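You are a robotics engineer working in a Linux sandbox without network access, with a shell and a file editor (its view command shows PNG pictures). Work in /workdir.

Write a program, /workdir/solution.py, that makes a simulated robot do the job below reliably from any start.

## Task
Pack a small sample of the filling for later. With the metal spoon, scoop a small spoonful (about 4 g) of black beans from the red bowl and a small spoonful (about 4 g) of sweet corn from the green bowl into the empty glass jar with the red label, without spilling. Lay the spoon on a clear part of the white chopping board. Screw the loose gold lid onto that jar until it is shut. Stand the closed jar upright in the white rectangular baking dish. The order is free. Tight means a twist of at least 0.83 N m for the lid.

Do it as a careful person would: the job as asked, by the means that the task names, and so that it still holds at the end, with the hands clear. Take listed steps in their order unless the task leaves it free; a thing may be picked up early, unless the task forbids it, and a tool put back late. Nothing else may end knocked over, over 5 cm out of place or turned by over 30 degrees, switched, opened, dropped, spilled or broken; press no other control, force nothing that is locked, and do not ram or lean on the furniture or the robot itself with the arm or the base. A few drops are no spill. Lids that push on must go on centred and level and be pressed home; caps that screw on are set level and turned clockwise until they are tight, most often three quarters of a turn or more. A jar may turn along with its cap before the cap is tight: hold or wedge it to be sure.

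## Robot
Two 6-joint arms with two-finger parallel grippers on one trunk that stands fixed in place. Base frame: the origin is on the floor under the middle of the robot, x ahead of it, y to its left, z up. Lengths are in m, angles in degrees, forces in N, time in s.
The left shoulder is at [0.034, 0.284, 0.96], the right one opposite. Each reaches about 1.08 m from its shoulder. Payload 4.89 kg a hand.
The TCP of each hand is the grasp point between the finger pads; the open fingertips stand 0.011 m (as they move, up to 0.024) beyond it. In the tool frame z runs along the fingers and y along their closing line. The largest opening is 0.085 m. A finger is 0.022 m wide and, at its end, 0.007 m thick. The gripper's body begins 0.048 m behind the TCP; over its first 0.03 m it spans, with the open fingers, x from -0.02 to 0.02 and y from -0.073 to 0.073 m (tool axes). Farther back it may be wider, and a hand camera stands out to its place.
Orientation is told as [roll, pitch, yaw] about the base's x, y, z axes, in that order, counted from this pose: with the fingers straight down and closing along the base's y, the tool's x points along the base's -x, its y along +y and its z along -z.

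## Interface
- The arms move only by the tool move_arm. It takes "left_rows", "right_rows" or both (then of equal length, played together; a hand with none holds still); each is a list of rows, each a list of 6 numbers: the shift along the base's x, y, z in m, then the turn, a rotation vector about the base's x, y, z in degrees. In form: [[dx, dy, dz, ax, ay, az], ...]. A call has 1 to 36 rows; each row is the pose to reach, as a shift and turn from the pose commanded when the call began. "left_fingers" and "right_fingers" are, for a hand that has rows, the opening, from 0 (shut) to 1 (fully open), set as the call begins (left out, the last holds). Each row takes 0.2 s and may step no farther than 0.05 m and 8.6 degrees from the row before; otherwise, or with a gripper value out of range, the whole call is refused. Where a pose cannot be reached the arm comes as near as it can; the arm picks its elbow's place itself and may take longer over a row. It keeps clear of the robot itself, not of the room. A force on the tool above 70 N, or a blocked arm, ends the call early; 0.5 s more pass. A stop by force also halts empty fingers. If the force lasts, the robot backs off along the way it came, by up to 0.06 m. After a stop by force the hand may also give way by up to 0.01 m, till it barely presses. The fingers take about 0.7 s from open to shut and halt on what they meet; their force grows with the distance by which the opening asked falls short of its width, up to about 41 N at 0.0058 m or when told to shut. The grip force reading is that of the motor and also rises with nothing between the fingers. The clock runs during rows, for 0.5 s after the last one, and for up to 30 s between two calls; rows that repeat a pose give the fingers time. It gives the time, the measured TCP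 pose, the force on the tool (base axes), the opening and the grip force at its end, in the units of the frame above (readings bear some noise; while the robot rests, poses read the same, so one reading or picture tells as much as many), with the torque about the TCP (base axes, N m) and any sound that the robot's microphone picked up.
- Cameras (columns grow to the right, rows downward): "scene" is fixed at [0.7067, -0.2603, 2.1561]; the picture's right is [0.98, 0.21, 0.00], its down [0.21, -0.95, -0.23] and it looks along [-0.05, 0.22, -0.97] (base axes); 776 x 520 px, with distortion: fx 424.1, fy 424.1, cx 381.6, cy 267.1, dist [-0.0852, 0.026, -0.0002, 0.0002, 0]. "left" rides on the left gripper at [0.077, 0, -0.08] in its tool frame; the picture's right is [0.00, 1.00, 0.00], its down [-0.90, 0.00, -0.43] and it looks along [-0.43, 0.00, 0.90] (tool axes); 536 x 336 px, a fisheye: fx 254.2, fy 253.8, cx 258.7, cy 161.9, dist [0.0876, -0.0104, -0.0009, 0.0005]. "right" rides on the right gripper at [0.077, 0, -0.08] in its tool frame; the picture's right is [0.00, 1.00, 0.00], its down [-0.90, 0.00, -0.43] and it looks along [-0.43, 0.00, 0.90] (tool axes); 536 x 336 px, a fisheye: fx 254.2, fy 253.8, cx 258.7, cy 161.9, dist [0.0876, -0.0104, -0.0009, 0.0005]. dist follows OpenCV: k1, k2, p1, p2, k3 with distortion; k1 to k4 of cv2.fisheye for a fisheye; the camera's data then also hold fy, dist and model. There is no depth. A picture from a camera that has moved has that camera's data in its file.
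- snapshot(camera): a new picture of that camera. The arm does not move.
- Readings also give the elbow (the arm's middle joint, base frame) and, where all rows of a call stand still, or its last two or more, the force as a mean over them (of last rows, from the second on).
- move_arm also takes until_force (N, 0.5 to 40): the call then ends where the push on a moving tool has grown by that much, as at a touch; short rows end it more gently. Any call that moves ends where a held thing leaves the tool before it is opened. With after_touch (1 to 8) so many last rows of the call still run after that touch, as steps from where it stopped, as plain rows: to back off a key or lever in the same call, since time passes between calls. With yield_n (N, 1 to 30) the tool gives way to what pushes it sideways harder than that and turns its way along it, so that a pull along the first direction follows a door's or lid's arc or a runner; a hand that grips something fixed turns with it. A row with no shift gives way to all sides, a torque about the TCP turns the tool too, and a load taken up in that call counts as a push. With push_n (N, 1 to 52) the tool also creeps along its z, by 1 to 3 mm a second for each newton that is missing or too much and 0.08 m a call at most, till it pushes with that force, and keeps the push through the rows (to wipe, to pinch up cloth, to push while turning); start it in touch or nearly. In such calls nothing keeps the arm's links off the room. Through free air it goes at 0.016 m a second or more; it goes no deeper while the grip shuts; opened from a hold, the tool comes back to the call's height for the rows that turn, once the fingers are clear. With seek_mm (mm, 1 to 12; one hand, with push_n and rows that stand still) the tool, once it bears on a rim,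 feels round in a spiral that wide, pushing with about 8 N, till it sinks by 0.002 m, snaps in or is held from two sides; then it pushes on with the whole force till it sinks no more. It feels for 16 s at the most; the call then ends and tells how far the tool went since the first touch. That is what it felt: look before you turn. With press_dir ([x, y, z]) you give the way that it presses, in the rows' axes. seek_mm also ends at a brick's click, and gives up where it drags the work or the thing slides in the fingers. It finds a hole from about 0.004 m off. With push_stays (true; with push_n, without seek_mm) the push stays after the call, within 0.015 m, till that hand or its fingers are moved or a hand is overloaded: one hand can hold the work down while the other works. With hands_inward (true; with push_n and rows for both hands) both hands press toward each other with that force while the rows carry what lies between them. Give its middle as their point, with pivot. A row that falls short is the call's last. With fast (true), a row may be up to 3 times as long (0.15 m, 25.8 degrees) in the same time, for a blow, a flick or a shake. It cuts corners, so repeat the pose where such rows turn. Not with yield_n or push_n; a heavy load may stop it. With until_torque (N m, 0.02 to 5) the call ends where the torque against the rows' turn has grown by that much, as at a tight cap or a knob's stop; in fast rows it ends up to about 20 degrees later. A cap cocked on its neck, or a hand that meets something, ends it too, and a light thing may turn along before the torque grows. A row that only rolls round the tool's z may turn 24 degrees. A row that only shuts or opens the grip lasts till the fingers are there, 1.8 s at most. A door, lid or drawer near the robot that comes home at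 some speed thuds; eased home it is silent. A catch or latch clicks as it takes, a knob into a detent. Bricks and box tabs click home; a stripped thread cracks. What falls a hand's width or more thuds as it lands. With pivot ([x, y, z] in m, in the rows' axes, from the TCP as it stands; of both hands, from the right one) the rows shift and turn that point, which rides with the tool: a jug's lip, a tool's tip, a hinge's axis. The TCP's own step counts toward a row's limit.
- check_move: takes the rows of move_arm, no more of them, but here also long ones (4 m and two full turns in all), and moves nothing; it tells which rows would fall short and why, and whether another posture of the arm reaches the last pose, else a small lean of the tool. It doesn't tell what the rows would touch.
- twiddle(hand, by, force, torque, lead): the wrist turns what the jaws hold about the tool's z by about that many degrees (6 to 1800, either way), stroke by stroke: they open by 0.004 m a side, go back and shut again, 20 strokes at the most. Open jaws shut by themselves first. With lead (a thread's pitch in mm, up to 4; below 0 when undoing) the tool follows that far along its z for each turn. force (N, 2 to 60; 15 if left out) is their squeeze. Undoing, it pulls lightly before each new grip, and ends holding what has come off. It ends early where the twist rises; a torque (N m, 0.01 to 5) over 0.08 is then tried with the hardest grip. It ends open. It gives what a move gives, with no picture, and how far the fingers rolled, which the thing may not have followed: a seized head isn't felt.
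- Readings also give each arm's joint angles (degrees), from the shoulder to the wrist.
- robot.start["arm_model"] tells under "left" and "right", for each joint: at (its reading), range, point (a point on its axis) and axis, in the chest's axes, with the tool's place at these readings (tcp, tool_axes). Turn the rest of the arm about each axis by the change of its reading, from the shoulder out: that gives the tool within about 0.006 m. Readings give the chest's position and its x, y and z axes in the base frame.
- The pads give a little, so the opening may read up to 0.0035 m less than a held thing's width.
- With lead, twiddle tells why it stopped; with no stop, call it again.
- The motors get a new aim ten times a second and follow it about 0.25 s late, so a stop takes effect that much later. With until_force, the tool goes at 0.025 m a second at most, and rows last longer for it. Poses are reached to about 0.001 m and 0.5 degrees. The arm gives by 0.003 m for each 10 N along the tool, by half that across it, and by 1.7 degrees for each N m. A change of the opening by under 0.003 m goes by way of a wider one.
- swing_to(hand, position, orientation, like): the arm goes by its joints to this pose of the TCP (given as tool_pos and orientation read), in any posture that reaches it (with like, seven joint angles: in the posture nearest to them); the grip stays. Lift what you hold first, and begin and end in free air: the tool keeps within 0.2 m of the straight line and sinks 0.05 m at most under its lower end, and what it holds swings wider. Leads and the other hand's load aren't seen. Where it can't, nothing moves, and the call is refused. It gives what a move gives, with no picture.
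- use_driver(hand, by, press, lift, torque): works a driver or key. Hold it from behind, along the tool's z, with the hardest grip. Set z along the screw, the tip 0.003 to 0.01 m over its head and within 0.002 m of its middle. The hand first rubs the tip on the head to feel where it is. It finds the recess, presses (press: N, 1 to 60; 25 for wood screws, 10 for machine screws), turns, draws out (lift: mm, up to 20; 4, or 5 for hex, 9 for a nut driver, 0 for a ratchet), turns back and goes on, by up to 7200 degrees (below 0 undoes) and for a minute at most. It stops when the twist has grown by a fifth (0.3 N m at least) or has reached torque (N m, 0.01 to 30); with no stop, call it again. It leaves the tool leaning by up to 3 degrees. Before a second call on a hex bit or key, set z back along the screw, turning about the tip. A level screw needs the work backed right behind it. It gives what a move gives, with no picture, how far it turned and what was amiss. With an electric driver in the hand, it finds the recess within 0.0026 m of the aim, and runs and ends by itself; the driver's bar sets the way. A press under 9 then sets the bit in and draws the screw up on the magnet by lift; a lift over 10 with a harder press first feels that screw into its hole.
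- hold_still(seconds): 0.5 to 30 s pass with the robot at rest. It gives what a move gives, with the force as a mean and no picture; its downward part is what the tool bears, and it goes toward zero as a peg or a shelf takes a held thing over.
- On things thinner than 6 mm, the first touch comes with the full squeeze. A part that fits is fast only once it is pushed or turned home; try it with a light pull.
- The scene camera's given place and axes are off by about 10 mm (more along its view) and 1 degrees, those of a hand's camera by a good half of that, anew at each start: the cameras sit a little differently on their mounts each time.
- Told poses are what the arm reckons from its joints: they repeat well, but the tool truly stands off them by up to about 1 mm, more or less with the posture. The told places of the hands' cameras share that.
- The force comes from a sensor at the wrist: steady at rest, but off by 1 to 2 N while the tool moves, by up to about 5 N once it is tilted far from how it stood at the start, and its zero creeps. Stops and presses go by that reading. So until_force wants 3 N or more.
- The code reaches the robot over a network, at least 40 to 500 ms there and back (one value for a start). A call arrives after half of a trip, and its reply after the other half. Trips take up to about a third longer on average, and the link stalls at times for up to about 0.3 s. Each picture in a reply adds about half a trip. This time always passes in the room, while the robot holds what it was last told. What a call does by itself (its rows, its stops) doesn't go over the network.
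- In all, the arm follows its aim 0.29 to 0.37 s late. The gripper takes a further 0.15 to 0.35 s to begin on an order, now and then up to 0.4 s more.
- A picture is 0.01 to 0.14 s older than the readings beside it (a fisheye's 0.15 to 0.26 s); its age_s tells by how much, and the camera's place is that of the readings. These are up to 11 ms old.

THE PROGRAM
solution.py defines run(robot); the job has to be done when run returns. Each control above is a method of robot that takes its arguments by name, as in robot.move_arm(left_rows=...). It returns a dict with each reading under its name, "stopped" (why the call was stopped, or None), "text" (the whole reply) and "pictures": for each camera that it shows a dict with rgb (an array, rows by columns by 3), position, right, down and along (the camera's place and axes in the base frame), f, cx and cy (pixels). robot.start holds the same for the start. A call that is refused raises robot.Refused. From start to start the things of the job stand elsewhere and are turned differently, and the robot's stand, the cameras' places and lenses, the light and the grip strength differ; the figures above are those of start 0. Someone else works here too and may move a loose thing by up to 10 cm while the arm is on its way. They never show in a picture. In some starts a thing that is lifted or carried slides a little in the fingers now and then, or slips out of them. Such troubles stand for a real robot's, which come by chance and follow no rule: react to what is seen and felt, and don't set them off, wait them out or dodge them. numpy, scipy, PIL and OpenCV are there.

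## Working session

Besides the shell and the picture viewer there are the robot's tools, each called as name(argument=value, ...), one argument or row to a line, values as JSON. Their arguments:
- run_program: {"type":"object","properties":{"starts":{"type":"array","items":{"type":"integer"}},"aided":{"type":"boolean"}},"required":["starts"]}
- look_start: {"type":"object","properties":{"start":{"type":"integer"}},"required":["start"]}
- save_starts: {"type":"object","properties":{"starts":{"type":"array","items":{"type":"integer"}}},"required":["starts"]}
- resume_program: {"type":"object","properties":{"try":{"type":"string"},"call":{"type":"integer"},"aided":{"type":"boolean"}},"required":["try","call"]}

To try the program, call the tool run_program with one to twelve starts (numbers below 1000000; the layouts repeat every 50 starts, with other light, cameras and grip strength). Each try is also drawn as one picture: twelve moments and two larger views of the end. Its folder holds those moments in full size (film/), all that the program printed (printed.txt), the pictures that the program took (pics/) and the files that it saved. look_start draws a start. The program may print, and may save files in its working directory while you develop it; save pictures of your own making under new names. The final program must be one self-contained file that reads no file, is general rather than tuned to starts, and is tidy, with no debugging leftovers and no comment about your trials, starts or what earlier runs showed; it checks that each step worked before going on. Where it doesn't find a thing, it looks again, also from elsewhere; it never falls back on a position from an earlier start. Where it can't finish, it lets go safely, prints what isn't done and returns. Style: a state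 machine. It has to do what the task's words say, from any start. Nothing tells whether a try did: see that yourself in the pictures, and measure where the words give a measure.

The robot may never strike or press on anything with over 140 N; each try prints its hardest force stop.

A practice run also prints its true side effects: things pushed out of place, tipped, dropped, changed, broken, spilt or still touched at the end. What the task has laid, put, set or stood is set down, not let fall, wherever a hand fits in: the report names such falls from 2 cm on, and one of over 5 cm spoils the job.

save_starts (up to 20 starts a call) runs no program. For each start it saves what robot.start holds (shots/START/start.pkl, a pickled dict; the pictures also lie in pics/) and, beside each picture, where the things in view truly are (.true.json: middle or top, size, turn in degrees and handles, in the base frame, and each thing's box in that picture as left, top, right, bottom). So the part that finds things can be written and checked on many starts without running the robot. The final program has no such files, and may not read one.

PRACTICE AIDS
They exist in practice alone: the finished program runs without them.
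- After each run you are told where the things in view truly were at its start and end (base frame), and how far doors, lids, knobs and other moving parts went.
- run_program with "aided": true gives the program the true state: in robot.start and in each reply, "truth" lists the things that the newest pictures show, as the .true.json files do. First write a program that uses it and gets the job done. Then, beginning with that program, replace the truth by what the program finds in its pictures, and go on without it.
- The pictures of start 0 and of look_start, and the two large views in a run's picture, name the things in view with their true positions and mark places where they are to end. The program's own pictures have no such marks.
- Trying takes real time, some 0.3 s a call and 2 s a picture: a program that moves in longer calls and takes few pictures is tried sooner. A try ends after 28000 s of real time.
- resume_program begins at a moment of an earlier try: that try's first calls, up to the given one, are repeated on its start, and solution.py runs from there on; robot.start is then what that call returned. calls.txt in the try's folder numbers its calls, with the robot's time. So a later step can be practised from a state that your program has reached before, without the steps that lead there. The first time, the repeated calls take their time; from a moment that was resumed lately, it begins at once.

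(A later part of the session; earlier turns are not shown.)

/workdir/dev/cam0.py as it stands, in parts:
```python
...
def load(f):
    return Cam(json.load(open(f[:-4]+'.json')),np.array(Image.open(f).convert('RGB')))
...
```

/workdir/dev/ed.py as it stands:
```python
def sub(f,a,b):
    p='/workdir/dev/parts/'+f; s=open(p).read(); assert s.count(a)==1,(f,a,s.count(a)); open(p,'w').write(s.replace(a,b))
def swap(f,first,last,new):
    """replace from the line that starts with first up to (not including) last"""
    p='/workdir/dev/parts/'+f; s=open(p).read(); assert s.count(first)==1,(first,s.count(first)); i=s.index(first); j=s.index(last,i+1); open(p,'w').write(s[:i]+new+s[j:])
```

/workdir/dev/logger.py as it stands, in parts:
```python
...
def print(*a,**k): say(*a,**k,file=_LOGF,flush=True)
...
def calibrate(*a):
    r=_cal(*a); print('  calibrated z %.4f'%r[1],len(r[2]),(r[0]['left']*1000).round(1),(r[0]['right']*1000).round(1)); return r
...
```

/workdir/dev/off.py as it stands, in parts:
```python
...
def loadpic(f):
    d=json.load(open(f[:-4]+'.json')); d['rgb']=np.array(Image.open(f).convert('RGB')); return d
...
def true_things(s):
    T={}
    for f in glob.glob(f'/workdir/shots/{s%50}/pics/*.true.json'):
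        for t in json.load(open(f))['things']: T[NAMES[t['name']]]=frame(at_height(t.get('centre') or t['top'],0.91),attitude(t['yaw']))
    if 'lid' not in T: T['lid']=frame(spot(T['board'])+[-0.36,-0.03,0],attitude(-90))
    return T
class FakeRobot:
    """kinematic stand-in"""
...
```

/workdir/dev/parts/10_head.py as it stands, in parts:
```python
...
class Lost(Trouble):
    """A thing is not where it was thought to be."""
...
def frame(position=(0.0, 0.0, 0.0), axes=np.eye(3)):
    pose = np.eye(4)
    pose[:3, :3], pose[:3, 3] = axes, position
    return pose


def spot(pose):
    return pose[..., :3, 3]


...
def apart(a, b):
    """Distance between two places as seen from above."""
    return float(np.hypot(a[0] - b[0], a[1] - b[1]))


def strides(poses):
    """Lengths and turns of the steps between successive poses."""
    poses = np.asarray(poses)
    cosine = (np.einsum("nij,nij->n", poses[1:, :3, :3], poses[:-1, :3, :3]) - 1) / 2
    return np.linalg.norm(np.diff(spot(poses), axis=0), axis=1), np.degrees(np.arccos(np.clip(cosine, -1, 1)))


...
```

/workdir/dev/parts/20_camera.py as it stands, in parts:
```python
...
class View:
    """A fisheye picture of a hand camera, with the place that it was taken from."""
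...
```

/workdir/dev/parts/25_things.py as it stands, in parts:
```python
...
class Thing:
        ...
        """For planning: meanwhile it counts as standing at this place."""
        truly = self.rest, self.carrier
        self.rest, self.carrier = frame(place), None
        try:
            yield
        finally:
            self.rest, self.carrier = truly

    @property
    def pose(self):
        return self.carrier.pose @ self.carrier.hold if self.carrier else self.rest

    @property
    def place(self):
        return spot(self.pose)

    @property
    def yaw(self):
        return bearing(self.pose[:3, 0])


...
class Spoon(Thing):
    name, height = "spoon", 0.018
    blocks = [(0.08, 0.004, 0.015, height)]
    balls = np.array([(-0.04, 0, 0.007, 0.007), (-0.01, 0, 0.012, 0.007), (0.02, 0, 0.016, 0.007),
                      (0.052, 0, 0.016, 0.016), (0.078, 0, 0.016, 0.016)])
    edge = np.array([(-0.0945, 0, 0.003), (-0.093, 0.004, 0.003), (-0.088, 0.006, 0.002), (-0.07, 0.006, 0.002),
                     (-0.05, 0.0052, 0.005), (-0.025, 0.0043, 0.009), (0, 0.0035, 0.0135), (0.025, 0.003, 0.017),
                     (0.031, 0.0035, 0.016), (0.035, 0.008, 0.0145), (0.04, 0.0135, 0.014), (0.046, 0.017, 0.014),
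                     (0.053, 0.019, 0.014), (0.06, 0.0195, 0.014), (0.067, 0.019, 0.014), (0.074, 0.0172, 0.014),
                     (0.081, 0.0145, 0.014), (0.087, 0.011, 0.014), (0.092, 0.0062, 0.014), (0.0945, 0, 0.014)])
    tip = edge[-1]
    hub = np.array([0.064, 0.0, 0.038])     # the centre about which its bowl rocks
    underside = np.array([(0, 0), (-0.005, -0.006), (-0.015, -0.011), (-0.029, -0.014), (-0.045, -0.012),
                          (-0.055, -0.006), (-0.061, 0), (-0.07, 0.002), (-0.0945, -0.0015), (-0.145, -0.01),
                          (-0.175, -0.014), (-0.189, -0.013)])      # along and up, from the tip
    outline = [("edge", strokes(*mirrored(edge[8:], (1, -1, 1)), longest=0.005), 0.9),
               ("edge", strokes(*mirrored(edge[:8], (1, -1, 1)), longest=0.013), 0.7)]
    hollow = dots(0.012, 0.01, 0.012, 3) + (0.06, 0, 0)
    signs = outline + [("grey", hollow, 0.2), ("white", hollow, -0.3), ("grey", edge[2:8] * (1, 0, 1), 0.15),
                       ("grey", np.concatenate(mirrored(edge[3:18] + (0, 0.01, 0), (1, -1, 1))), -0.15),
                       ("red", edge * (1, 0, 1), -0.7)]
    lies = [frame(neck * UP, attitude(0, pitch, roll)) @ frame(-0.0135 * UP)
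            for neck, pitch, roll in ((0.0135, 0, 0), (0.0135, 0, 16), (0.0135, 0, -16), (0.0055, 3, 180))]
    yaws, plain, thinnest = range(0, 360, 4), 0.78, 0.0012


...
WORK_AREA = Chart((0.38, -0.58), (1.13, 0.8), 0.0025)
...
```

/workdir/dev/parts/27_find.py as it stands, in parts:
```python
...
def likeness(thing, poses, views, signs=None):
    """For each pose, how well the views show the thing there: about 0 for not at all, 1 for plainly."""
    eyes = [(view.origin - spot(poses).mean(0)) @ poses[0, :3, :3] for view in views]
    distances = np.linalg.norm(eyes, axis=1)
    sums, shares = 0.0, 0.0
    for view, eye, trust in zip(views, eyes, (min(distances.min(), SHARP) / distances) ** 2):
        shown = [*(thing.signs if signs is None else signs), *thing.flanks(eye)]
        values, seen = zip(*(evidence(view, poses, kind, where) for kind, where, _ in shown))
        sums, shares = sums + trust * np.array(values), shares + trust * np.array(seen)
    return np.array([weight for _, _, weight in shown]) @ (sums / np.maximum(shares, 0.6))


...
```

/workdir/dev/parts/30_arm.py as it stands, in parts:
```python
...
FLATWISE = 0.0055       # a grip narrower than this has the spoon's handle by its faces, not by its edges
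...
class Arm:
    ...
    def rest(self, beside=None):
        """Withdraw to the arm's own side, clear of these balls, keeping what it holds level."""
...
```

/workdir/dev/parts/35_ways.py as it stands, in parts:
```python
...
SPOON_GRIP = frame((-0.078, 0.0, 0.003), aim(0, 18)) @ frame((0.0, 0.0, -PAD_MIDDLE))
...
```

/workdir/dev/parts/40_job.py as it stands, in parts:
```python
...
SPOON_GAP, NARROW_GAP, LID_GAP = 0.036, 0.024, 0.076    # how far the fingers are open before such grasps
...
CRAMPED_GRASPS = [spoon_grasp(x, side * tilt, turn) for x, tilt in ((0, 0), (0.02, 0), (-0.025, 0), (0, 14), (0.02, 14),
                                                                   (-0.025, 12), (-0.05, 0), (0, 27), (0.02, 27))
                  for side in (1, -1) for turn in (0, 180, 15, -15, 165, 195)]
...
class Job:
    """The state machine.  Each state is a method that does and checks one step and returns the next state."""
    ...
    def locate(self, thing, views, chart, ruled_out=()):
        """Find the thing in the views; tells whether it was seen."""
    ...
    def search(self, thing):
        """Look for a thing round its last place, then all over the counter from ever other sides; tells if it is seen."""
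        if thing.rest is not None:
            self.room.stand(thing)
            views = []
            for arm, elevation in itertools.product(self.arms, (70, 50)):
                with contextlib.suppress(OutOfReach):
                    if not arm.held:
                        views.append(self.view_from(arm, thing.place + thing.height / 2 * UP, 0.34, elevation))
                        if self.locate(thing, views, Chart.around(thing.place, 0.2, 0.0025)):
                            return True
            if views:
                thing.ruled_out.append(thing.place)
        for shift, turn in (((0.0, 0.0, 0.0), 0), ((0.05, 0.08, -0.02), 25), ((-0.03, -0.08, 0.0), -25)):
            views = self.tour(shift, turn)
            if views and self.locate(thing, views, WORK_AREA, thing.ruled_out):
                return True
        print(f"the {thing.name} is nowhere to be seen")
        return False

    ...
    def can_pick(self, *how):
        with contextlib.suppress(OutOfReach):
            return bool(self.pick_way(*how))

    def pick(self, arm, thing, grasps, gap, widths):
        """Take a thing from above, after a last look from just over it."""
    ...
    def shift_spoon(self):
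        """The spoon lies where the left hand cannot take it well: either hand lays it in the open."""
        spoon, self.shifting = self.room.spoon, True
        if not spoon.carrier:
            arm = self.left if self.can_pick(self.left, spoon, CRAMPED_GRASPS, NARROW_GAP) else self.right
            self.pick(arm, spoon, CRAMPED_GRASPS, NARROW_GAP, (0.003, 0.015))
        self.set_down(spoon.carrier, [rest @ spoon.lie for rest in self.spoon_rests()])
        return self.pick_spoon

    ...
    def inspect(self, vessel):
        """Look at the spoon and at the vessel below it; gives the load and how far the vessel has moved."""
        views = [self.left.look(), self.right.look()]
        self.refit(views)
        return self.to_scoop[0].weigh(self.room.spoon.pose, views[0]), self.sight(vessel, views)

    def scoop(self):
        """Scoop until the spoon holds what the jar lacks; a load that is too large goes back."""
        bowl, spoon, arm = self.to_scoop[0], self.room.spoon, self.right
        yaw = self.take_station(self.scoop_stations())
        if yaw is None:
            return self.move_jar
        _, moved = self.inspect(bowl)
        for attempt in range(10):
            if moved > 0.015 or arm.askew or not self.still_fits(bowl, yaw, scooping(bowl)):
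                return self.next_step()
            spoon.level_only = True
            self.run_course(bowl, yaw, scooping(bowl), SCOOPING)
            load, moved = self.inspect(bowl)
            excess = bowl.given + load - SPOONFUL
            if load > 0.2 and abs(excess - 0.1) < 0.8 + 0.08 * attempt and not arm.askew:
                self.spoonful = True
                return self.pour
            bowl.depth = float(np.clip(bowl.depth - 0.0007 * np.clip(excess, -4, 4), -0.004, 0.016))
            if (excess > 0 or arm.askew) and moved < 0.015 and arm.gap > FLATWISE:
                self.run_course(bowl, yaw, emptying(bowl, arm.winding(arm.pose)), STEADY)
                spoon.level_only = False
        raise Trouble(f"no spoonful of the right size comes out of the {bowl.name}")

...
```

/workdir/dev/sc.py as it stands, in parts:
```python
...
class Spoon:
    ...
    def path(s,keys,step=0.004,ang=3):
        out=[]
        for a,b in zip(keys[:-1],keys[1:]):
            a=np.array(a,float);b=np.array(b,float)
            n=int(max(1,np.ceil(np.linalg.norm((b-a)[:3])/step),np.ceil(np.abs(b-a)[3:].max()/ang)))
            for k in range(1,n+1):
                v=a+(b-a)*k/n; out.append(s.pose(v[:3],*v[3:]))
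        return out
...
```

```bash
cd /workdir && cat > /tmp/e3.py <<'E'
exec(open('/workdir/dev/ed.py').read())
sub('27_find.py','/ distances) ** 2):','/ distances) ** 4):')
sub('25_things.py','[("grey", hollow, 0.2), ("white", hollow, -0.3),','[("grey", hollow, 0.3), ("white", hollow, -0.4),')
sub('25_things.py','range(0, 360, 4), 0.78, 0.0012','range(0, 360, 4), 0.8, 0.0012')
swap('30_arm.py','''    @property
    def askew(''','''    @property
    def cramped''','''    @property
    def drift(self):
        """How far the spoon has turned between the pads since its handle was gripped."""
        return strides([self.hold, np.linalg.inv(SPOON_GRIP)])[1][0]

    @property
    def askew(self):
        return self.gap < FLATWISE or self.drift > 14

''')
sub('40_job.py','''        if yaw is None:
            return self.move_jar
        _, moved = self.inspect(bowl)''','''        if yaw is None:
            self.spoonful = spoon.level_only
            return self.pour if self.spoonful else self.pass_back if arm.drift > 5 else self.move_jar
        _, moved = self.inspect(bowl)''')
sub('40_job.py','''            if load > 0.2 and abs(excess - 0.1) < 0.8 + 0.08 * attempt and not arm.askew:
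''','''            if load > 0.2 and abs(excess - 0.1) < 0.8 + 0.08 * attempt and arm.gap > FLATWISE:
''')
sub('40_job.py','''            arm = self.left if self.can_pick(self.left, spoon, CRAMPED_GRASPS, NARROW_GAP) else self.right
            self.pick(arm, spoon, CRAMPED_GRASPS, NARROW_GAP, (0.003, 0.015))
''','''            arms = [arm for arm in self.arms if self.can_pick(arm, spoon, CRAMPED_GRASPS, NARROW_GAP)]
            if not arms:
                raise Lost(spoon, "seems to lie out of reach")
            self.pick(arms[0], spoon, CRAMPED_GRASPS, NARROW_GAP, (0.003, 0.015))
''')
sub('40_job.py','''            if views:
                thing.ruled_out''','''            if views or not any(arm.held for arm in self.arms):
                thing.ruled_out''')
E
python3 /tmp/e3.py && cat > /tmp/t83.py <<'E'
import sys; sys.path.insert(0,'/workdir/dev')
exec(open('/workdir/dev/off.py').read())
import re
runs={}
for d in sorted(glob.glob('/workdir/runs/0*')):
    s=int(re.search(r'start(\d+)',d)[1])
    if os.path.exists(d+'/log.txt') and 'calibrated' in open(d+'/log.txt').read() and int(d.split('/')[-1][:3])>=12: runs[s]=d
for s,d in list(runs.items())[int(sys.argv[1])::2]:
    log=pickle.load(open(d+'/log.pkl','rb')); log['views']=[e for e in log['views'] if e['tag']=='survey'][:10]
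    fs=[f for f in sorted(glob.glob(d+'/pics/*.png')) if 'scene' not in f][:14]; vs=[]
    for e in log['views']:
        for f in fs:
            if e['hand'] in os.path.basename(f) and np.allclose(json.load(open(f[:-4]+'.json'))['position'],e['origin'],atol=1e-6):
                vs.append(View(loadpic(f),e['hand'],e['err'],e['balls'])); fs.remove(f); break
    errs,z,bare=calibrate(vs,0.9); T=true_things(s); job=Job(FakeRobot(s%50)); job.room.counter=z; o=[]
    for n in ('board','dish','beans','corn','jar','lid','spoon'):
        th=getattr(job.room,n); ok=job.locate(th,vs,WORK_AREA)
        o.append('%s %.2f %.0f'%(n,likeness(th,(th.rest@th.lie)[None],vs)[0],1000*apart(th.place,spot(T[n]@frame((-0.02*(n=='board'),0,0))))) if ok else n+' UNSEEN')
    print(s,' | '.join(o),flush=True)
E
export OMP_NUM_THREADS=1 OPENBLAS_NUM_THREADS=1; (timeout 560 python3 /tmp/t83.py 0 & timeout 560 python3 /tmp/t83.py 1; wait)
```

```text
52 board 1.11 0 | dish 1.14 2 | beans 1.37 2 | corn 1.33 1 | jar 0.99 1 | lid 0.98 1 | spoon 1.02 3
53 board 1.14 2 | dish 1.11 1 | beans 1.37 2 | corn 1.35 2 | jar 1.03 3 | lid 1.00 1 | spoon 1.13 4
60 board 1.14 1 | dish 1.12 0 | beans 1.41 1 | corn 1.32 1 | jar 1.13 2 | lid 0.96 1 | spoon 1.01 3
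50 board 1.13 2 | dish 1.12 2 | beans 1.31 3 | corn 1.36 2 | jar 0.88 2 | lid 0.93 4 | spoon 1.06 3
58 board 1.12 2 | dish 1.18 2 | beans 1.33 3 | corn 1.29 1 | jar 0.94 1 | lid 0.95 1 | spoon 1.14 4
57 board 1.11 1 | dish 1.13 1 | beans 1.30 1 | corn 1.36 1 | jar 0.96 2 | lid 0.99 2 | spoon 1.07 1
51 board 1.14 1 | dish 1.13 0 | beans 1.33 0 | corn 1.38 1 | jar 1.11 1 | lid 0.91 2 | spoon 1.07 1
63 board 1.12 2 | dish 1.12 2 | beans 1.31 2 | corn 1.39 2 | jar 1.06 2 | lid 1.05 3 | spoon 1.24 2
54 board 1.11 2 | dish 1.11 2 | beans 1.35 2 | corn 1.34 1 | jar 1.09 1 | lid 1.02 1 | spoon 1.01 5
55 board 1.12 3 | dish 1.13 1 | beans 1.42 0 | corn 1.32 2 | jar 1.00 1 | lid 0.96 3 | spoon 1.14 1
105 board 1.11 1 | dish 1.12 1 | beans 1.42 2 | corn 1.38 1 | jar 1.15 2 | lid 1.03 2 | spoon 1.12 2
56 board 1.09 1 | dish 1.11 1 | beans 1.29 2 | corn 1.31 1 | jar 0.99 2 | lid 1.01 1 | spoon 0.85 2
59 board 1.09 1 | dish 1.11 2 | beans 1.32 1 | corn 1.28 1 | jar 0.98 1 | lid 1.00 2 | spoon 1.16 2
61 board 1.16 1 | dish 1.16 2 | beans 1.36 1 | corn 1.34 1 | jar 1.07 1 | lid 0.95 2 | spoon 1.07 2
64 board 1.12 1 | dish 1.14 2 | beans 1.28 1 | corn 1.31 1 | jar 0.94 2 | lid 0.91 2 | spoon 1.00 2
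110 board 1.13 0 | dish 1.14 1 | beans 1.44 1 | corn 1.34 0 | jar 1.18 1 | lid 1.04 2 | spoon 1.00 4
69 board 1.13 2 | dish 1.12 2 | beans 1.32 1 | corn 1.35 1 | jar 1.04 1 | lid 1.00 3 | spoon 1.26 2
112 board 1.12 1 | dish 1.15 3 | beans 1.40 2 | corn 1.34 2 | jar 1.14 2 | lid 1.05 2 | spoon 0.89 2
117 board 1.12 2 | dish 1.18 2 | beans 1.32 1 | corn 1.35 1 | jar 0.98 0 | lid 0.98 1 | spoon 1.12 0
```

```bash
cd /workdir; ls; ls dev dev/parts; wc -l dev/parts/*; cat dev/dryall.sh dev/fuzz.sh dev/brief.sh
```

```text
dev
pics
runs
shots
solution.py
start0
dev:
brief.sh
build.py
cam0.py
collect.py
crop.py
dry.py
dry_stubs.py
dryall.sh
e1.py
e2.py
e3.py
e4.py
e5.py
e6.py
e7.py
ed.py
fuzz.py
fuzz.sh
kin.py
lib0.py
loads.py
logger.py
mont.py
moved.py
off.py
parts
sc.py
x_cheap.py
x_corn.py
x_flip.py
x_injar.py
x_lid.py
x_probe.py

dev/parts:
10_head.py
20_camera.py
25_things.py
27_find.py
30_arm.py
35_ways.py
40_job.py
  127 dev/parts/10_head.py
  200 dev/parts/20_camera.py
  222 dev/parts/25_things.py
  153 dev/parts/27_find.py
  386 dev/parts/30_arm.py
  140 dev/parts/35_ways.py
  711 dev/parts/40_job.py
 1939 total
cd /workdir; (python3 dev/dry.py 0 1 2 3 4 5 6 7 8 9 > /tmp/o1 2>&1 &  python3 dev/dry.py 10 11 12 13 14 15 16 17 18 19 > /tmp/o2 2>&1; wait); cat /tmp/o1 /tmp/o2
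cd /workdir; export OMP_NUM_THREADS=1 OPENBLAS_NUM_THREADS=1
python3 dev/fuzz.py range $1 $2 2 > /tmp/f1 2>&1 & python3 dev/fuzz.py range $(($1+1)) $2 2 > /tmp/f2 2>&1; wait
cat /tmp/f1 /tmp/f2 > /tmp/f; echo ok $(grep -c " ok " /tmp/f) shift $(grep -c shift_spoon /tmp/f) movejar $(grep -c move_jar /tmp/f) noinjar $(grep " ok " /tmp/f | grep -vc "injar 2") slowest $(grep -o "slow [0-9]*" /tmp/f | sort -k2 -n | tail -1); grep -v " ok " /tmp/f | sort -k3 | cut -c1-250
for d in "$@"; do echo "### $d $(tail -1 $d/log.txt)"; grep -E "^[a-z_]+: |nowhere|Not done|Trace|Error|^load|rolled|SHORT|CHECK|sound|heard" $d/log.txt | cut -c1-150; grep -E "push: lid" $d/log.txt | head -2 | cut -c1-110; grep -E "^== " $d/log.txt | awk '{printf "%s ", $2}'; echo; grep -E "refit" $d/log.txt | awk '{print}' | sed -E 's/ +/ /g; s/views \[[^]]*\] //' | cut -c1-110 | head -${N:-0}; done
```

```bash
cd /workdir; cat dev/parts/10_head.py dev/parts/20_camera.py dev/parts/25_things.py
```

```text
"""Spoon beans and corn into a jar, lay the spoon on the board, shut the jar, stand it in the dish.

The job is a state machine (class Job).  Both hand cameras calibrate themselves on the
pattern of the counter; every thing is found in their pictures and looked at again just
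before it is used.  The left hand picks the spoon up and passes it to the right hand,
which scoops, pours and lays it down.  The left hand holds the jar while the right hand
screws the lid on.  Lengths are in m, angles in degrees, forces in N, masses in g.
A pose is a 4 x 4 matrix in the base frame.
"""
import collections
import contextlib
import itertools
import time

import cv2
import numpy as np
from scipy import ndimage
from scipy.optimize import least_squares
from scipy.spatial.transform import Rotation, Slerp

UP = np.array([0.0, 0.0, 1.0])
FINGERS_DOWN = np.diag([-1.0, 1.0, -1.0])


class Trouble(Exception):
    """A step cannot be done as things stand."""


class OutOfReach(Trouble):
    """No pose or route keeps within the joints' ranges and clear of the room."""


class Lost(Trouble):
    """A thing is not where it was thought to be."""

    def __init__(self, thing, how):
        super().__init__(f"the {thing.name} {how}")
        self.thing = thing


# ---------------------------------------------------------------- geometry

def frame(position=(0.0, 0.0, 0.0), axes=np.eye(3)):
    pose = np.eye(4)
    pose[:3, :3], pose[:3, 3] = axes, position
    return pose


def spot(pose):
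    return pose[..., :3, 3]


def placed(pose, points):
    """Points that are given in the axes of a pose (or of many), in the base frame."""
    return np.asarray(points) @ pose[..., :3, :3].swapaxes(-1, -2) + spot(pose)[..., None, :]


def shifted(pose, shift):
    return frame(shift) @ pose


def raised(pose, height):
    return shifted(pose, height * UP)


def drawn_back(pose, distance):
    return pose @ frame((0.0, 0.0, -distance))


def attitude(yaw, pitch=0.0, roll=0.0):
    """Axes whose x heads along yaw and dips by pitch, rolled about that x."""
    return Rotation.from_euler("ZYX", [yaw, pitch, roll], degrees=True).as_matrix()


def aim(yaw, dip, roll=0.0):
    """Tool axes: the fingers head along yaw and dip; with no roll the camera is on top."""
    return attitude(yaw, dip, roll) @ np.array([[0.0, 0.0, 1.0], [0.0, -1.0, 0.0], [1.0, 0.0, 0.0]])


def heading(yaw):
    return np.array([np.cos(np.radians(yaw)), np.sin(np.radians(yaw)), 0.0])


def bearing(vector):
    return float(np.degrees(np.arctan2(vector[1], vector[0])))


def wrap(degrees):
    return (degrees + 180.0) % 360.0 - 180.0


def at_height(xy, z):
    return np.array([xy[0], xy[1], z], float)


def apart(a, b):
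    """Distance between two places as seen from above."""
    return float(np.hypot(a[0] - b[0], a[1] - b[1]))


def strides(poses):
    """Lengths and turns of the steps between successive poses."""
    poses = np.asarray(poses)
    cosine = (np.einsum("nij,nij->n", poses[1:, :3, :3], poses[:-1, :3, :3]) - 1) / 2
    return np.linalg.norm(np.diff(spot(poses), axis=0), axis=1), np.degrees(np.arccos(np.clip(cosine, -1, 1)))


def between(poses, marks, wanted):
    """Poses at the wanted marks, along a way that passes the given poses at their marks."""
    poses, wanted = np.asarray(poses), np.clip(wanted, marks[0], marks[-1])
    result = np.tile(np.eye(4), (len(wanted), 1, 1))
    result[:, :3, :3] = Slerp(marks, Rotation.from_matrix(poses[:, :3, :3]))(wanted).as_matrix()
    result[:, :3, 3] = np.column_stack([np.interp(wanted, marks, values) for values in spot(poses).T])
    return result


def paced(poses, step, swing):
    """Marks that count the steps along a way, where a step may be that long and turn that far."""
    lengths, turns = strides(poses)
    return np.r_[0.0, np.cumsum(np.maximum(lengths / step, turns / swing) + 1e-6)]


def subdivided(poses, step=0.015, swing=6.0):
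    marks = paced(poses, step, swing)
    return between(poses, marks, np.union1d(marks, np.arange(0.0, marks[-1])))


# ---------------------------------------------------------------- cameras

def smooth(image, sigma):
    return cv2.GaussianBlur(np.asarray(image, np.float32), (0, 0), sigma)


def ramp(values, zero, one):
    return np.clip((values - zero) / (one - zero), 0, 1)


def edge_field(rgb):
    """Per pixel, a vector at twice the angle of the colour edge there; its length nears 1 on strong edges."""
    logs = np.log(smooth(rgb, 0.7) + 25)
    channels = np.dstack([logs.mean(2), 2.5 * (logs[..., 0] - logs[..., 1]), 2 * (logs[..., 1] - logs[..., 2])])
    down, across = np.gradient(channels, axis=(0, 1))
    tensor = smooth(np.dstack([(down * down).sum(2), (across * across).sum(2), (down * across).sum(2)]), 0.7)
    energy = tensor[..., 0] + tensor[..., 1]
    energy += 4 * np.median(energy) + 1e-4
    return np.dstack([tensor[..., 0] - tensor[..., 1], -2 * tensor[..., 2]]) / energy[..., None]


def tints_of(rgb):
    """Per pixel, how far it is of each colour that matters here, from 0 to 1."""
    red, green, blue = np.moveaxis(np.log(rgb.astype(np.float32) + 6), 2, 0)
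    warmth, yellowness = red - green, green - blue
    light = np.log((rgb.mean(2, dtype=np.float32) + 6) / np.float32(np.median(rgb) + 6))
    return {"red": ramp(warmth - 0.5 * yellowness, 0.3, 0.5),
            "green": ramp(yellowness - warmth, 0.1, 0.25) * ramp(warmth, 0.28, 0.18),
            "yellow": ramp(yellowness - warmth, 0.15, 0.45),
            "black": ramp(light, -0.5, -0.9),
            "grey": ramp(warmth + yellowness, 0.6, 0.35),
            "white": ramp(light, 0.1, 0.35) * ramp(warmth + yellowness, 0.55, 0.35)}


class Chart:
    """A raster over a level rectangle: rows run along the base's x, columns along its y."""

    def __init__(self, low, high, step):
        self.low, self.high, self.step = np.array(low[:2], float), np.array(high[:2], float), step
        self.shape = tuple(np.round((self.high - self.low) / step).astype(int) + 1)

    @classmethod
    def around(cls, centre, reach, step):
        return cls(np.array(centre[:2]) - reach, np.array(centre[:2]) + reach, step)

    def place(self, cell):
        return self.low + self.step * np.asarray(cell, float)

    def cell(self, xy):
        return (np.asarray(xy, float)[..., :2] - self.low) / self.step

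    def points(self, z):
        xy = self.place(np.moveaxis(np.indices(self.shape), 0, -1))
        return np.dstack([xy, np.full(self.shape, z)])


class View:
    """A fisheye picture of a hand camera, with the place that it was taken from."""

    def __init__(self, picture, hand, mount_error, robot_balls):
        self.hand, self.rgb = hand, np.ascontiguousarray(picture["rgb"], np.uint8)
        self.focal = np.array([picture["f"], picture.get("fy", picture["f"])])
        self.centre = np.array([picture["cx"], picture["cy"]])
        self.lens = np.asarray(picture["dist"], float)[:4]
        self.told_origin = np.array(picture["position"], float)
        self.told_axes = np.array([picture["right"], picture["down"], picture["along"]], float)
        self.mount_with(mount_error)
        self.free_depth = self._free_depth(robot_balls)
        self.edges, self.tints = edge_field(self.rgb), tints_of(self.rgb)

    def mount_with(self, error):
        """Correct the told place by a shift and a rotation vector in the camera's axes."""
        self.origin = self.told_origin + error[:3] @ self.told_axes
        self.axes = Rotation.from_rotvec(error[3:]).as_matrix() @ self.told_axes

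    def _free_depth(self, balls):
        """For each pixel, how far it sees before the robot or the lens's dark corners are in the way."""
        rows, columns = self.rgb.shape[:2]
        local = self.local_rays(np.moveaxis(np.mgrid[1.5:rows:4, 1.5:columns:4][::-1], 0, -1))
        offsets = balls[:, :3] - self.origin
        distances = np.linalg.norm(offsets, axis=1)
        ahead = local @ self.axes @ offsets.T
        covered = (ahead > 0) & (distances ** 2 - ahead ** 2 < (balls[:, 3] + 0.003) ** 2)
        depth = np.where(covered & (distances > 0.05), distances + balls[:, 3], 9.0).min(-1)
        depth[local[..., 2] < 0.48] = 0
        return cv2.resize(depth.astype(np.float32), (columns, rows), interpolation=cv2.INTER_NEAREST)

    def _stretch(self, angle):
        return 1 + np.polyval(np.r_[self.lens[::-1], 0.0], angle * angle)

    def pixels(self, points):
        local = (np.asarray(points, float) - self.origin) @ self.axes.T
        off_axis = np.hypot(local[..., 0], local[..., 1]) + 1e-12
        angle = np.minimum(np.arctan2(off_axis, local[..., 2]), 1.5)
        scale = angle * self._stretch(angle) / off_axis
        return local[..., :2] * scale[..., None] * self.focal + self.centre

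    def local_rays(self, pixels):
        flat = (np.asarray(pixels, float) - self.centre) / self.focal
        radius = np.linalg.norm(flat, axis=-1, keepdims=True) + 1e-12
        angle = radius
        for _ in range(10):
            angle = radius / self._stretch(angle)
        return np.concatenate([flat / radius * np.sin(angle), np.cos(angle)], -1)

    def on_level(self, local_rays, z):
        """Where these rays meet the level z."""
        rays = local_rays @ self.axes
        return self.origin + rays * ((z - self.origin[2]) / rays[..., 2])[..., None]

    def sample(self, points, image=None):
        """The picture's values at these points (a 2-d array of them), and which are in sight."""
        where = self.pixels(points).astype(np.float32)
        image = self.rgb if image is None else image
        values = cv2.remap(image, where, None, cv2.INTER_LINEAR, borderMode=cv2.BORDER_REPLICATE)
        free = cv2.remap(self.free_depth, where, None, cv2.INTER_NEAREST)
        return values.astype(np.float32), np.linalg.norm(points - self.origin, axis=-1) < free

    def sees(self, points):
        """The share of these points that are in sight."""
        return float(self.sample(np.reshape(points, (1, -1, 3)))[1].mean())


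def fine_pattern(view, points):
    """The counter's grain as this view shows it at the charted points, and where it is sharp."""
    rgb, seen = view.sample(points)
    grey = np.log(rgb.sum(2) + 30)
    offset = points - view.origin
    seen &= np.linalg.norm(offset, axis=2) < -1.6 * offset[..., 2]
    grain = smooth(grey, 0.8) - smooth(grey, 4)
    return np.tanh(grain / 0.08) * seen, seen


def peak_offset(score, peak):
    """Sub-cell place of a peak that does not lie on the border."""
    i, j = peak
    lines = (score[i - 1:i + 2, j], score[i, j - 1:j + 2])
    return np.array([0.5 * (a - c) / min(a - 2 * b + c, -1e-9) for a, b, c in lines])


def match_patterns(chart, first, second, reach, half=14):
    """Pairs of places where two charted patterns show the same bit of counter."""
    (image_a, seen_a), (image_b, seen_b) = first, second
    usable = cv2.erode((seen_a & seen_b).astype(np.uint8), np.ones((2 * half + 5,) * 2))
    edge = half + reach
    pairs = []
    for i, j in itertools.product(*(range(edge, size - edge, 20) for size in chart.shape)):
        patch = image_a[i - half:i + half + 1, j - half:j + half + 1]
        if not usable[i, j] or patch.std() < 0.1:
            continue
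        area = image_b[i - edge:i + edge + 1, j - edge:j + edge + 1]
        score = cv2.matchTemplate(area, patch, cv2.TM_CCOEFF_NORMED)
        peak = np.unravel_index(score.argmax(), score.shape)
        if score[peak] > 0.55 and 0 < min(peak) and max(peak) < 2 * reach:
            shift = np.array(peak) + peak_offset(score, peak) - reach
            pairs.append([chart.place([i, j]), chart.place(shift + [i, j])])
    return np.array(pairs)


def calibrate(views, counter_guess):
    """Fit the mount errors of the cameras and the counter's height, so that the views agree.

    Returns the errors by hand, the height, and the places at which they see bare counter.
    """
    hands = sorted({view.hand for view in views})
    chart = Chart((0.34, -0.72), (1.2, 0.84), 0.0015)
    spread = np.r_[np.tile([0.005] * 3 + [0.012] * 3, len(hands)), 0.03]
    fit = np.zeros(len(spread))

    def adopt(values):
        for view in views:
            start = 6 * hands.index(view.hand)
            view.mount_with((values * spread)[start:start + 6])
        return counter_guess + values[-1] * spread[-1]

    def misfits(values):
        z = adopt(values)
        return [(a.on_level(rays_a, z) - b.on_level(rays_b, z))[:, :2] for a, b, rays_a, rays_b in links]

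    def residuals(values):
        return np.r_[np.concatenate(misfits(values)).ravel() / 0.0005, 0.5 * values]

    for reach, scales in ((22, (8.0, 2.0)), (4, (1.0,))):
        z = adopt(fit)
        points = chart.points(z)
        patterns = [fine_pattern(view, points) for view in views]
        links = []
        for (a, pattern_a), (b, pattern_b) in itertools.combinations(zip(views, patterns), 2):
            pairs = match_patterns(chart, pattern_a, pattern_b, reach)
            if len(pairs) >= 5:
                places = np.dstack([pairs, np.full(pairs.shape[:2], z)])
                links.append((a, b, a.local_rays(a.pixels(places[:, 0])), b.local_rays(b.pixels(places[:, 1]))))
        if not links:
            raise Trouble("the cameras find no pattern on the counter")
        for scale in scales:
            fit = least_squares(residuals, fit, loss="cauchy", f_scale=scale, max_nfev=25).x
    bare = np.concatenate([a.on_level(rays, z)[np.linalg.norm(misfit, axis=1) < 0.001]
                           for (a, _, rays, _), misfit in zip(links, misfits(fit))])
    errors = {hand: (fit * spread)[6 * k:6 * k + 6] for k, hand in enumerate(hands)}
    return errors, adopt(fit), bare
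# ---------------------------------------------------------------- things

def circle(radius, height, count=32, half_arc=180):
    return np.array([radius * heading(yaw) + height * UP for yaw in np.linspace(-half_arc, half_arc, count + 1)])


def strokes(*lines, longest=0.012):
    """Lines through points, cut into short strokes: an array of pairs of points."""
    pieces = []
    for a, b in itertools.chain(*(zip(line, line[1:]) for line in map(np.asarray, lines))):
        cuts = np.linspace(a, b, int(np.ceil(np.linalg.norm(b - a) / longest)) + 1)
        pieces += zip(cuts, cuts[1:])
    return np.array(pieces)


def mirrored(line, *signs):
    return [np.asarray(line) * sign for sign in ((1, 1, 1),) + signs]


def dots(half_length, half_width, height, count=5):
    return np.array([(x, y, height) for x in np.linspace(-half_length, half_length, count)
                     for y in np.linspace(-half_width, half_width, count)])


def shifts(*reaches, step=0.0015):
    """Poses on a grid that reaches that far along x, y and z."""
    lines = [np.linspace(-reach, reach, 2 * round(reach / step) + 1) for reach in reaches]
    return np.array([frame(shift) for shift in itertools.product(*lines)])


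QUARTERS = ((1, -1, 1), (-1, 1, 1), (-1, -1, 1))


class Thing:
    """A thing on the counter or in a hand.  Its axes begin at the middle of its foot."""

    name = ""
    blocks = ()         # upright rounded boxes that cover it: half length, half width, rounding, height
    signs = ()          # what a picture shows of it: an edge or a tint, the strokes or points, a weight
    yaws = (0,)         # the turns in which it looks different
    lies = (frame(),)   # the ways in which it can lie, as poses in the level axes of its place
    plain = 0.75        # the likeness from which it counts as seen
    thinnest = 0.0      # a grip narrower than this has lost it
    level_only = False  # it may not be rolled over

    def __init__(self):
        self.rest, self.lie, self.carrier = None, frame(), None
        self.handled = False    # from then on it may also stand on the board or in the dish
        self.ruled_out = []     # places at which a close look has not found it

    def flanks(self, eye):
        """More signs, which depend on where the camera is (in the thing's axes)."""
        return []

    @contextlib.contextmanager
    def supposed_at(self, place):
        """For planning: meanwhile it counts as standing at this place."""
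        truly = self.rest, self.carrier
        self.rest, self.carrier = frame(place), None
        try:
            yield
        finally:
            self.rest, self.carrier = truly

    @property
    def pose(self):
        return self.carrier.pose @ self.carrier.hold if self.carrier else self.rest

    @property
    def place(self):
        return spot(self.pose)

    @property
    def yaw(self):
        return bearing(self.pose[:3, 0])


class Bowl(Thing):
    plain = 0.9

    def __init__(self, name, radius, height, tint, filling, cover):
        super().__init__()
        self.name, self.radius, self.height, self.filling = name, radius, height, filling
        self.cover = cover                  # square mm of the spoon that a spoonful of the filling hides
        self.mouth, self.level = radius - 0.004, height - 0.035
        self.depth = 0.005                  # how deep the next scoop goes
        self.poured, self.given = 0.0, 0.0  # how much of the filling has left the spoon, and is in the jar
        self.blocks = [(0, 0, radius, height)]
        self.signs = [("edge", strokes(circle(radius - 0.0038, height, 40), circle(radius, height - 0.001, 40)), 1.0),
                      (tint, circle(radius - 0.0015, height), 0.3), (filling, dots(0.015, 0.015, height - 0.025), 0.3)]

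    def weigh(self, spoon_pose, view):
        """The mass of the heap on the spoon."""
        return SPOONFUL * (load_on(spoon_pose, view, self.filling) / self.cover) ** 1.5


class Jar(Thing):
    name, radius, height, mouth = "jar", 0.0375, 0.158, 0.023
    label = (0.017, 0.092)      # the heights of its edges
    girth = 0.069               # a grip narrower than this no longer has it by the body
    blocks = [(0, 0, radius, 0.125), (0, 0, 0.031, 0.163)]
    balls = np.array([(0, 0, z, 0.038) for z in (0.038, 0.08, 0.125)]
                     + [(*point, 0.012) for point in circle(0.026, 0.012, 8)])
    signs = [("edge", strokes(circle(0.0244, height, 32), circle(0.0272, height - 0.001, 32)), 0.7),
             ("edge", strokes(circle(radius, label[1], 24)), 0.3), ("edge", strokes(circle(radius, label[0], 24)), 0.1),
             ("red", circle(0.025, 0.07), 0.1)]
    plain, thinnest, level_only = 0.6, 0.045, True

    def flanks(self, eye):
        half_arc = np.degrees(np.arccos(min(self.radius / np.hypot(*eye[:2]), 0.9)))
        sides = [[self.radius * heading(yaw) + z * UP for z in self.label] for yaw in (-half_arc, half_arc)]
        arcs = np.array([circle(self.radius, z, 24, 0.85 * half_arc) for z in self.label])
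        facing = attitude(bearing(eye)).T
        return [("edge", strokes(*sides) @ facing, 0.45), ("edge", strokes(*arcs) @ facing, 0.35),
                ("red", (arcs[1] - 0.0025 * UP) @ facing, 0.2), ("red", (arcs[1] + 0.006 * UP) @ facing, -0.1)]


class Lid(Thing):
    name, radius, height = "lid", 0.0305, 0.0145
    blocks = [(0, 0, radius, height)]
    balls = np.array([(*point, 0.008) for point in circle(0.023, 0.008, 8)])
    signs = [("edge", strokes(circle(0.0295, 0.0135)), 0.7), ("yellow", circle(0.026, height), 0.4),
             ("yellow", circle(0.038, 0.012), -0.4)]
    thinnest = 0.04

    def flanks(self, eye):
        return [("edge", strokes(circle(self.radius, 0.003, 16, 60)) @ attitude(bearing(eye)).T, 0.15)]


class Spoon(Thing):
    name, height = "spoon", 0.018
    blocks = [(0.08, 0.004, 0.015, height)]
    balls = np.array([(-0.04, 0, 0.007, 0.007), (-0.01, 0, 0.012, 0.007), (0.02, 0, 0.016, 0.007),
                      (0.052, 0, 0.016, 0.016), (0.078, 0, 0.016, 0.016)])
    edge = np.array([(-0.0945, 0, 0.003), (-0.093, 0.004, 0.003), (-0.088, 0.006, 0.002), (-0.07, 0.006, 0.002),
                     (-0.05, 0.0052, 0.005), (-0.025, 0.0043, 0.009), (0, 0.0035, 0.0135), (0.025, 0.003, 0.017),
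                     (0.031, 0.0035, 0.016), (0.035, 0.008, 0.0145), (0.04, 0.0135, 0.014), (0.046, 0.017, 0.014),
                     (0.053, 0.019, 0.014), (0.06, 0.0195, 0.014), (0.067, 0.019, 0.014), (0.074, 0.0172, 0.014),
                     (0.081, 0.0145, 0.014), (0.087, 0.011, 0.014), (0.092, 0.0062, 0.014), (0.0945, 0, 0.014)])
    tip = edge[-1]
    hub = np.array([0.064, 0.0, 0.038])     # the centre about which its bowl rocks
    underside = np.array([(0, 0), (-0.005, -0.006), (-0.015, -0.011), (-0.029, -0.014), (-0.045, -0.012),
                          (-0.055, -0.006), (-0.061, 0), (-0.07, 0.002), (-0.0945, -0.0015), (-0.145, -0.01),
                          (-0.175, -0.014), (-0.189, -0.013)])      # along and up, from the tip
    outline = [("edge", strokes(*mirrored(edge[8:], (1, -1, 1)), longest=0.005), 0.9),
               ("edge", strokes(*mirrored(edge[:8], (1, -1, 1)), longest=0.013), 0.7)]
    hollow = dots(0.012, 0.01, 0.012, 3) + (0.06, 0, 0)
    signs = outline + [("grey", hollow, 0.3), ("white", hollow, -0.4), ("grey", edge[2:8] * (1, 0, 1), 0.15),
                       ("grey", np.concatenate(mirrored(edge[3:18] + (0, 0.01, 0), (1, -1, 1))), -0.15),
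                       ("red", edge * (1, 0, 1), -0.7)]
    lies = [frame(neck * UP, attitude(0, pitch, roll)) @ frame(-0.0135 * UP)
            for neck, pitch, roll in ((0.0135, 0, 0), (0.0135, 0, 16), (0.0135, 0, -16), (0.0055, 3, 180))]
    yaws, plain, thinnest = range(0, 360, 4), 0.8, 0.0012


class Board(Thing):
    name, height, floor = "board", 0.009, 0.009
    blocks = [(0.19, 0.126, 0.01, height)]
    edge = [(0, 0.136, height), (0.19, 0.136, height), (0.2, 0.126, height), (0.2, 0, height)]
    signs = [("edge", strokes(*mirrored(edge, *QUARTERS), longest=0.02), 1.0), ("white", dots(0.18, 0.12, height, 7), 0.3)]
    yaws, plain = range(0, 180, 3), 0.92


class Dish(Thing):
    name, height, floor = "dish", 0.06, 0.006
    blocks = [(0.115, 0.08, 0.025, height), (0.15, 0.04, 0.015, height)]
    edge = [(x, y, 0.06) for x, y in ((0, 0.104), (0.113, 0.104), (0.131, 0.096), (0.139, 0.078), (0.139, 0.062),
                                      (0.16, 0.048), (0.165, 0.038), (0.165, 0))]
    signs = [("edge", strokes(*mirrored(edge, *QUARTERS), longest=0.016), 1.0), ("white", dots(0.125, 0.09, height, 7), 0.3)]
    yaws, plain = range(0, 180, 3), 0.92


WORK_AREA = Chart((0.38, -0.58), (1.13, 0.8), 0.0025)
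CLUTTER = 0.13          # beyond the work area, things are taken to stand this high
AISLE = 0.3             # the counter comes no nearer than this


class Room:
    """The counter and what is known to stand on it."""

    def __init__(self, counter):
        self.counter = counter
        self.beans = Bowl("bean bowl", 0.062, 0.074, "red", "black", 620)
        self.corn = Bowl("corn bowl", 0.056, 0.072, "green", "yellow", 640)
        self.jar, self.lid, self.spoon, self.board, self.dish = Jar(), Lid(), Spoon(), Board(), Dish()
        self.things = [self.board, self.dish, self.beans, self.corn, self.jar, self.lid, self.spoon]

    def _distances(self, points, ignore):
        """For each block of the things that stand here, how far the points are beside it and above it."""
        for thing in self.things:
            if thing.rest is None or thing.carrier or thing in ignore:
                continue
            local = (points - thing.place) @ thing.pose[:3, :3]
            for half_length, half_width, rounding, height in thing.blocks:
                beyond = np.maximum(np.abs(local[..., :2]) - (half_length, half_width), 0)
                yield np.hypot(beyond[..., 0], beyond[..., 1]) - rounding, local[..., 2] - height

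    def footroom(self, points, ignore=()):
        """As seen from above, the least distance of the points from the things that stand here."""
        return min((beside.min() for beside, _ in self._distances(points, ignore)), default=1.0)

    def ground(self, thing, place):
        """The height at which the thing stands, if it stands at this place."""
        for tray in (self.board, self.dish):
            if thing.handled and self.footroom(place, [other for other in self.things if other is not tray]) < 0:
                return self.counter + tray.floor
        return self.counter

    def stand(self, thing):
        """Take it that a thing which has left the hand has come to rest below."""
        thing.rest = frame(at_height(thing.place, self.ground(thing, thing.place)), attitude(thing.yaw))

    def clearance(self, balls, ignore=()):
        """For each set of balls, its least distance from the counter and the things that stand here."""
        x, y, height = balls[..., 0], balls[..., 1], balls[..., 2] - self.counter
        (front, right), (back, left) = WORK_AREA.low, WORK_AREA.high
        unseen = np.maximum(np.minimum(np.minimum(left - y, y - right), back - x), front - x), height - CLUTTER
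        least = np.maximum(height, AISLE - x)
        for beside, above in [unseen, *self._distances(balls[..., :3], ignore)]:
            outside = np.hypot(np.maximum(beside, 0), np.maximum(above, 0))
            least = np.minimum(least, outside + np.minimum(np.maximum(beside, above), 0))
        return (least - balls[..., 3]).min(-1)
```

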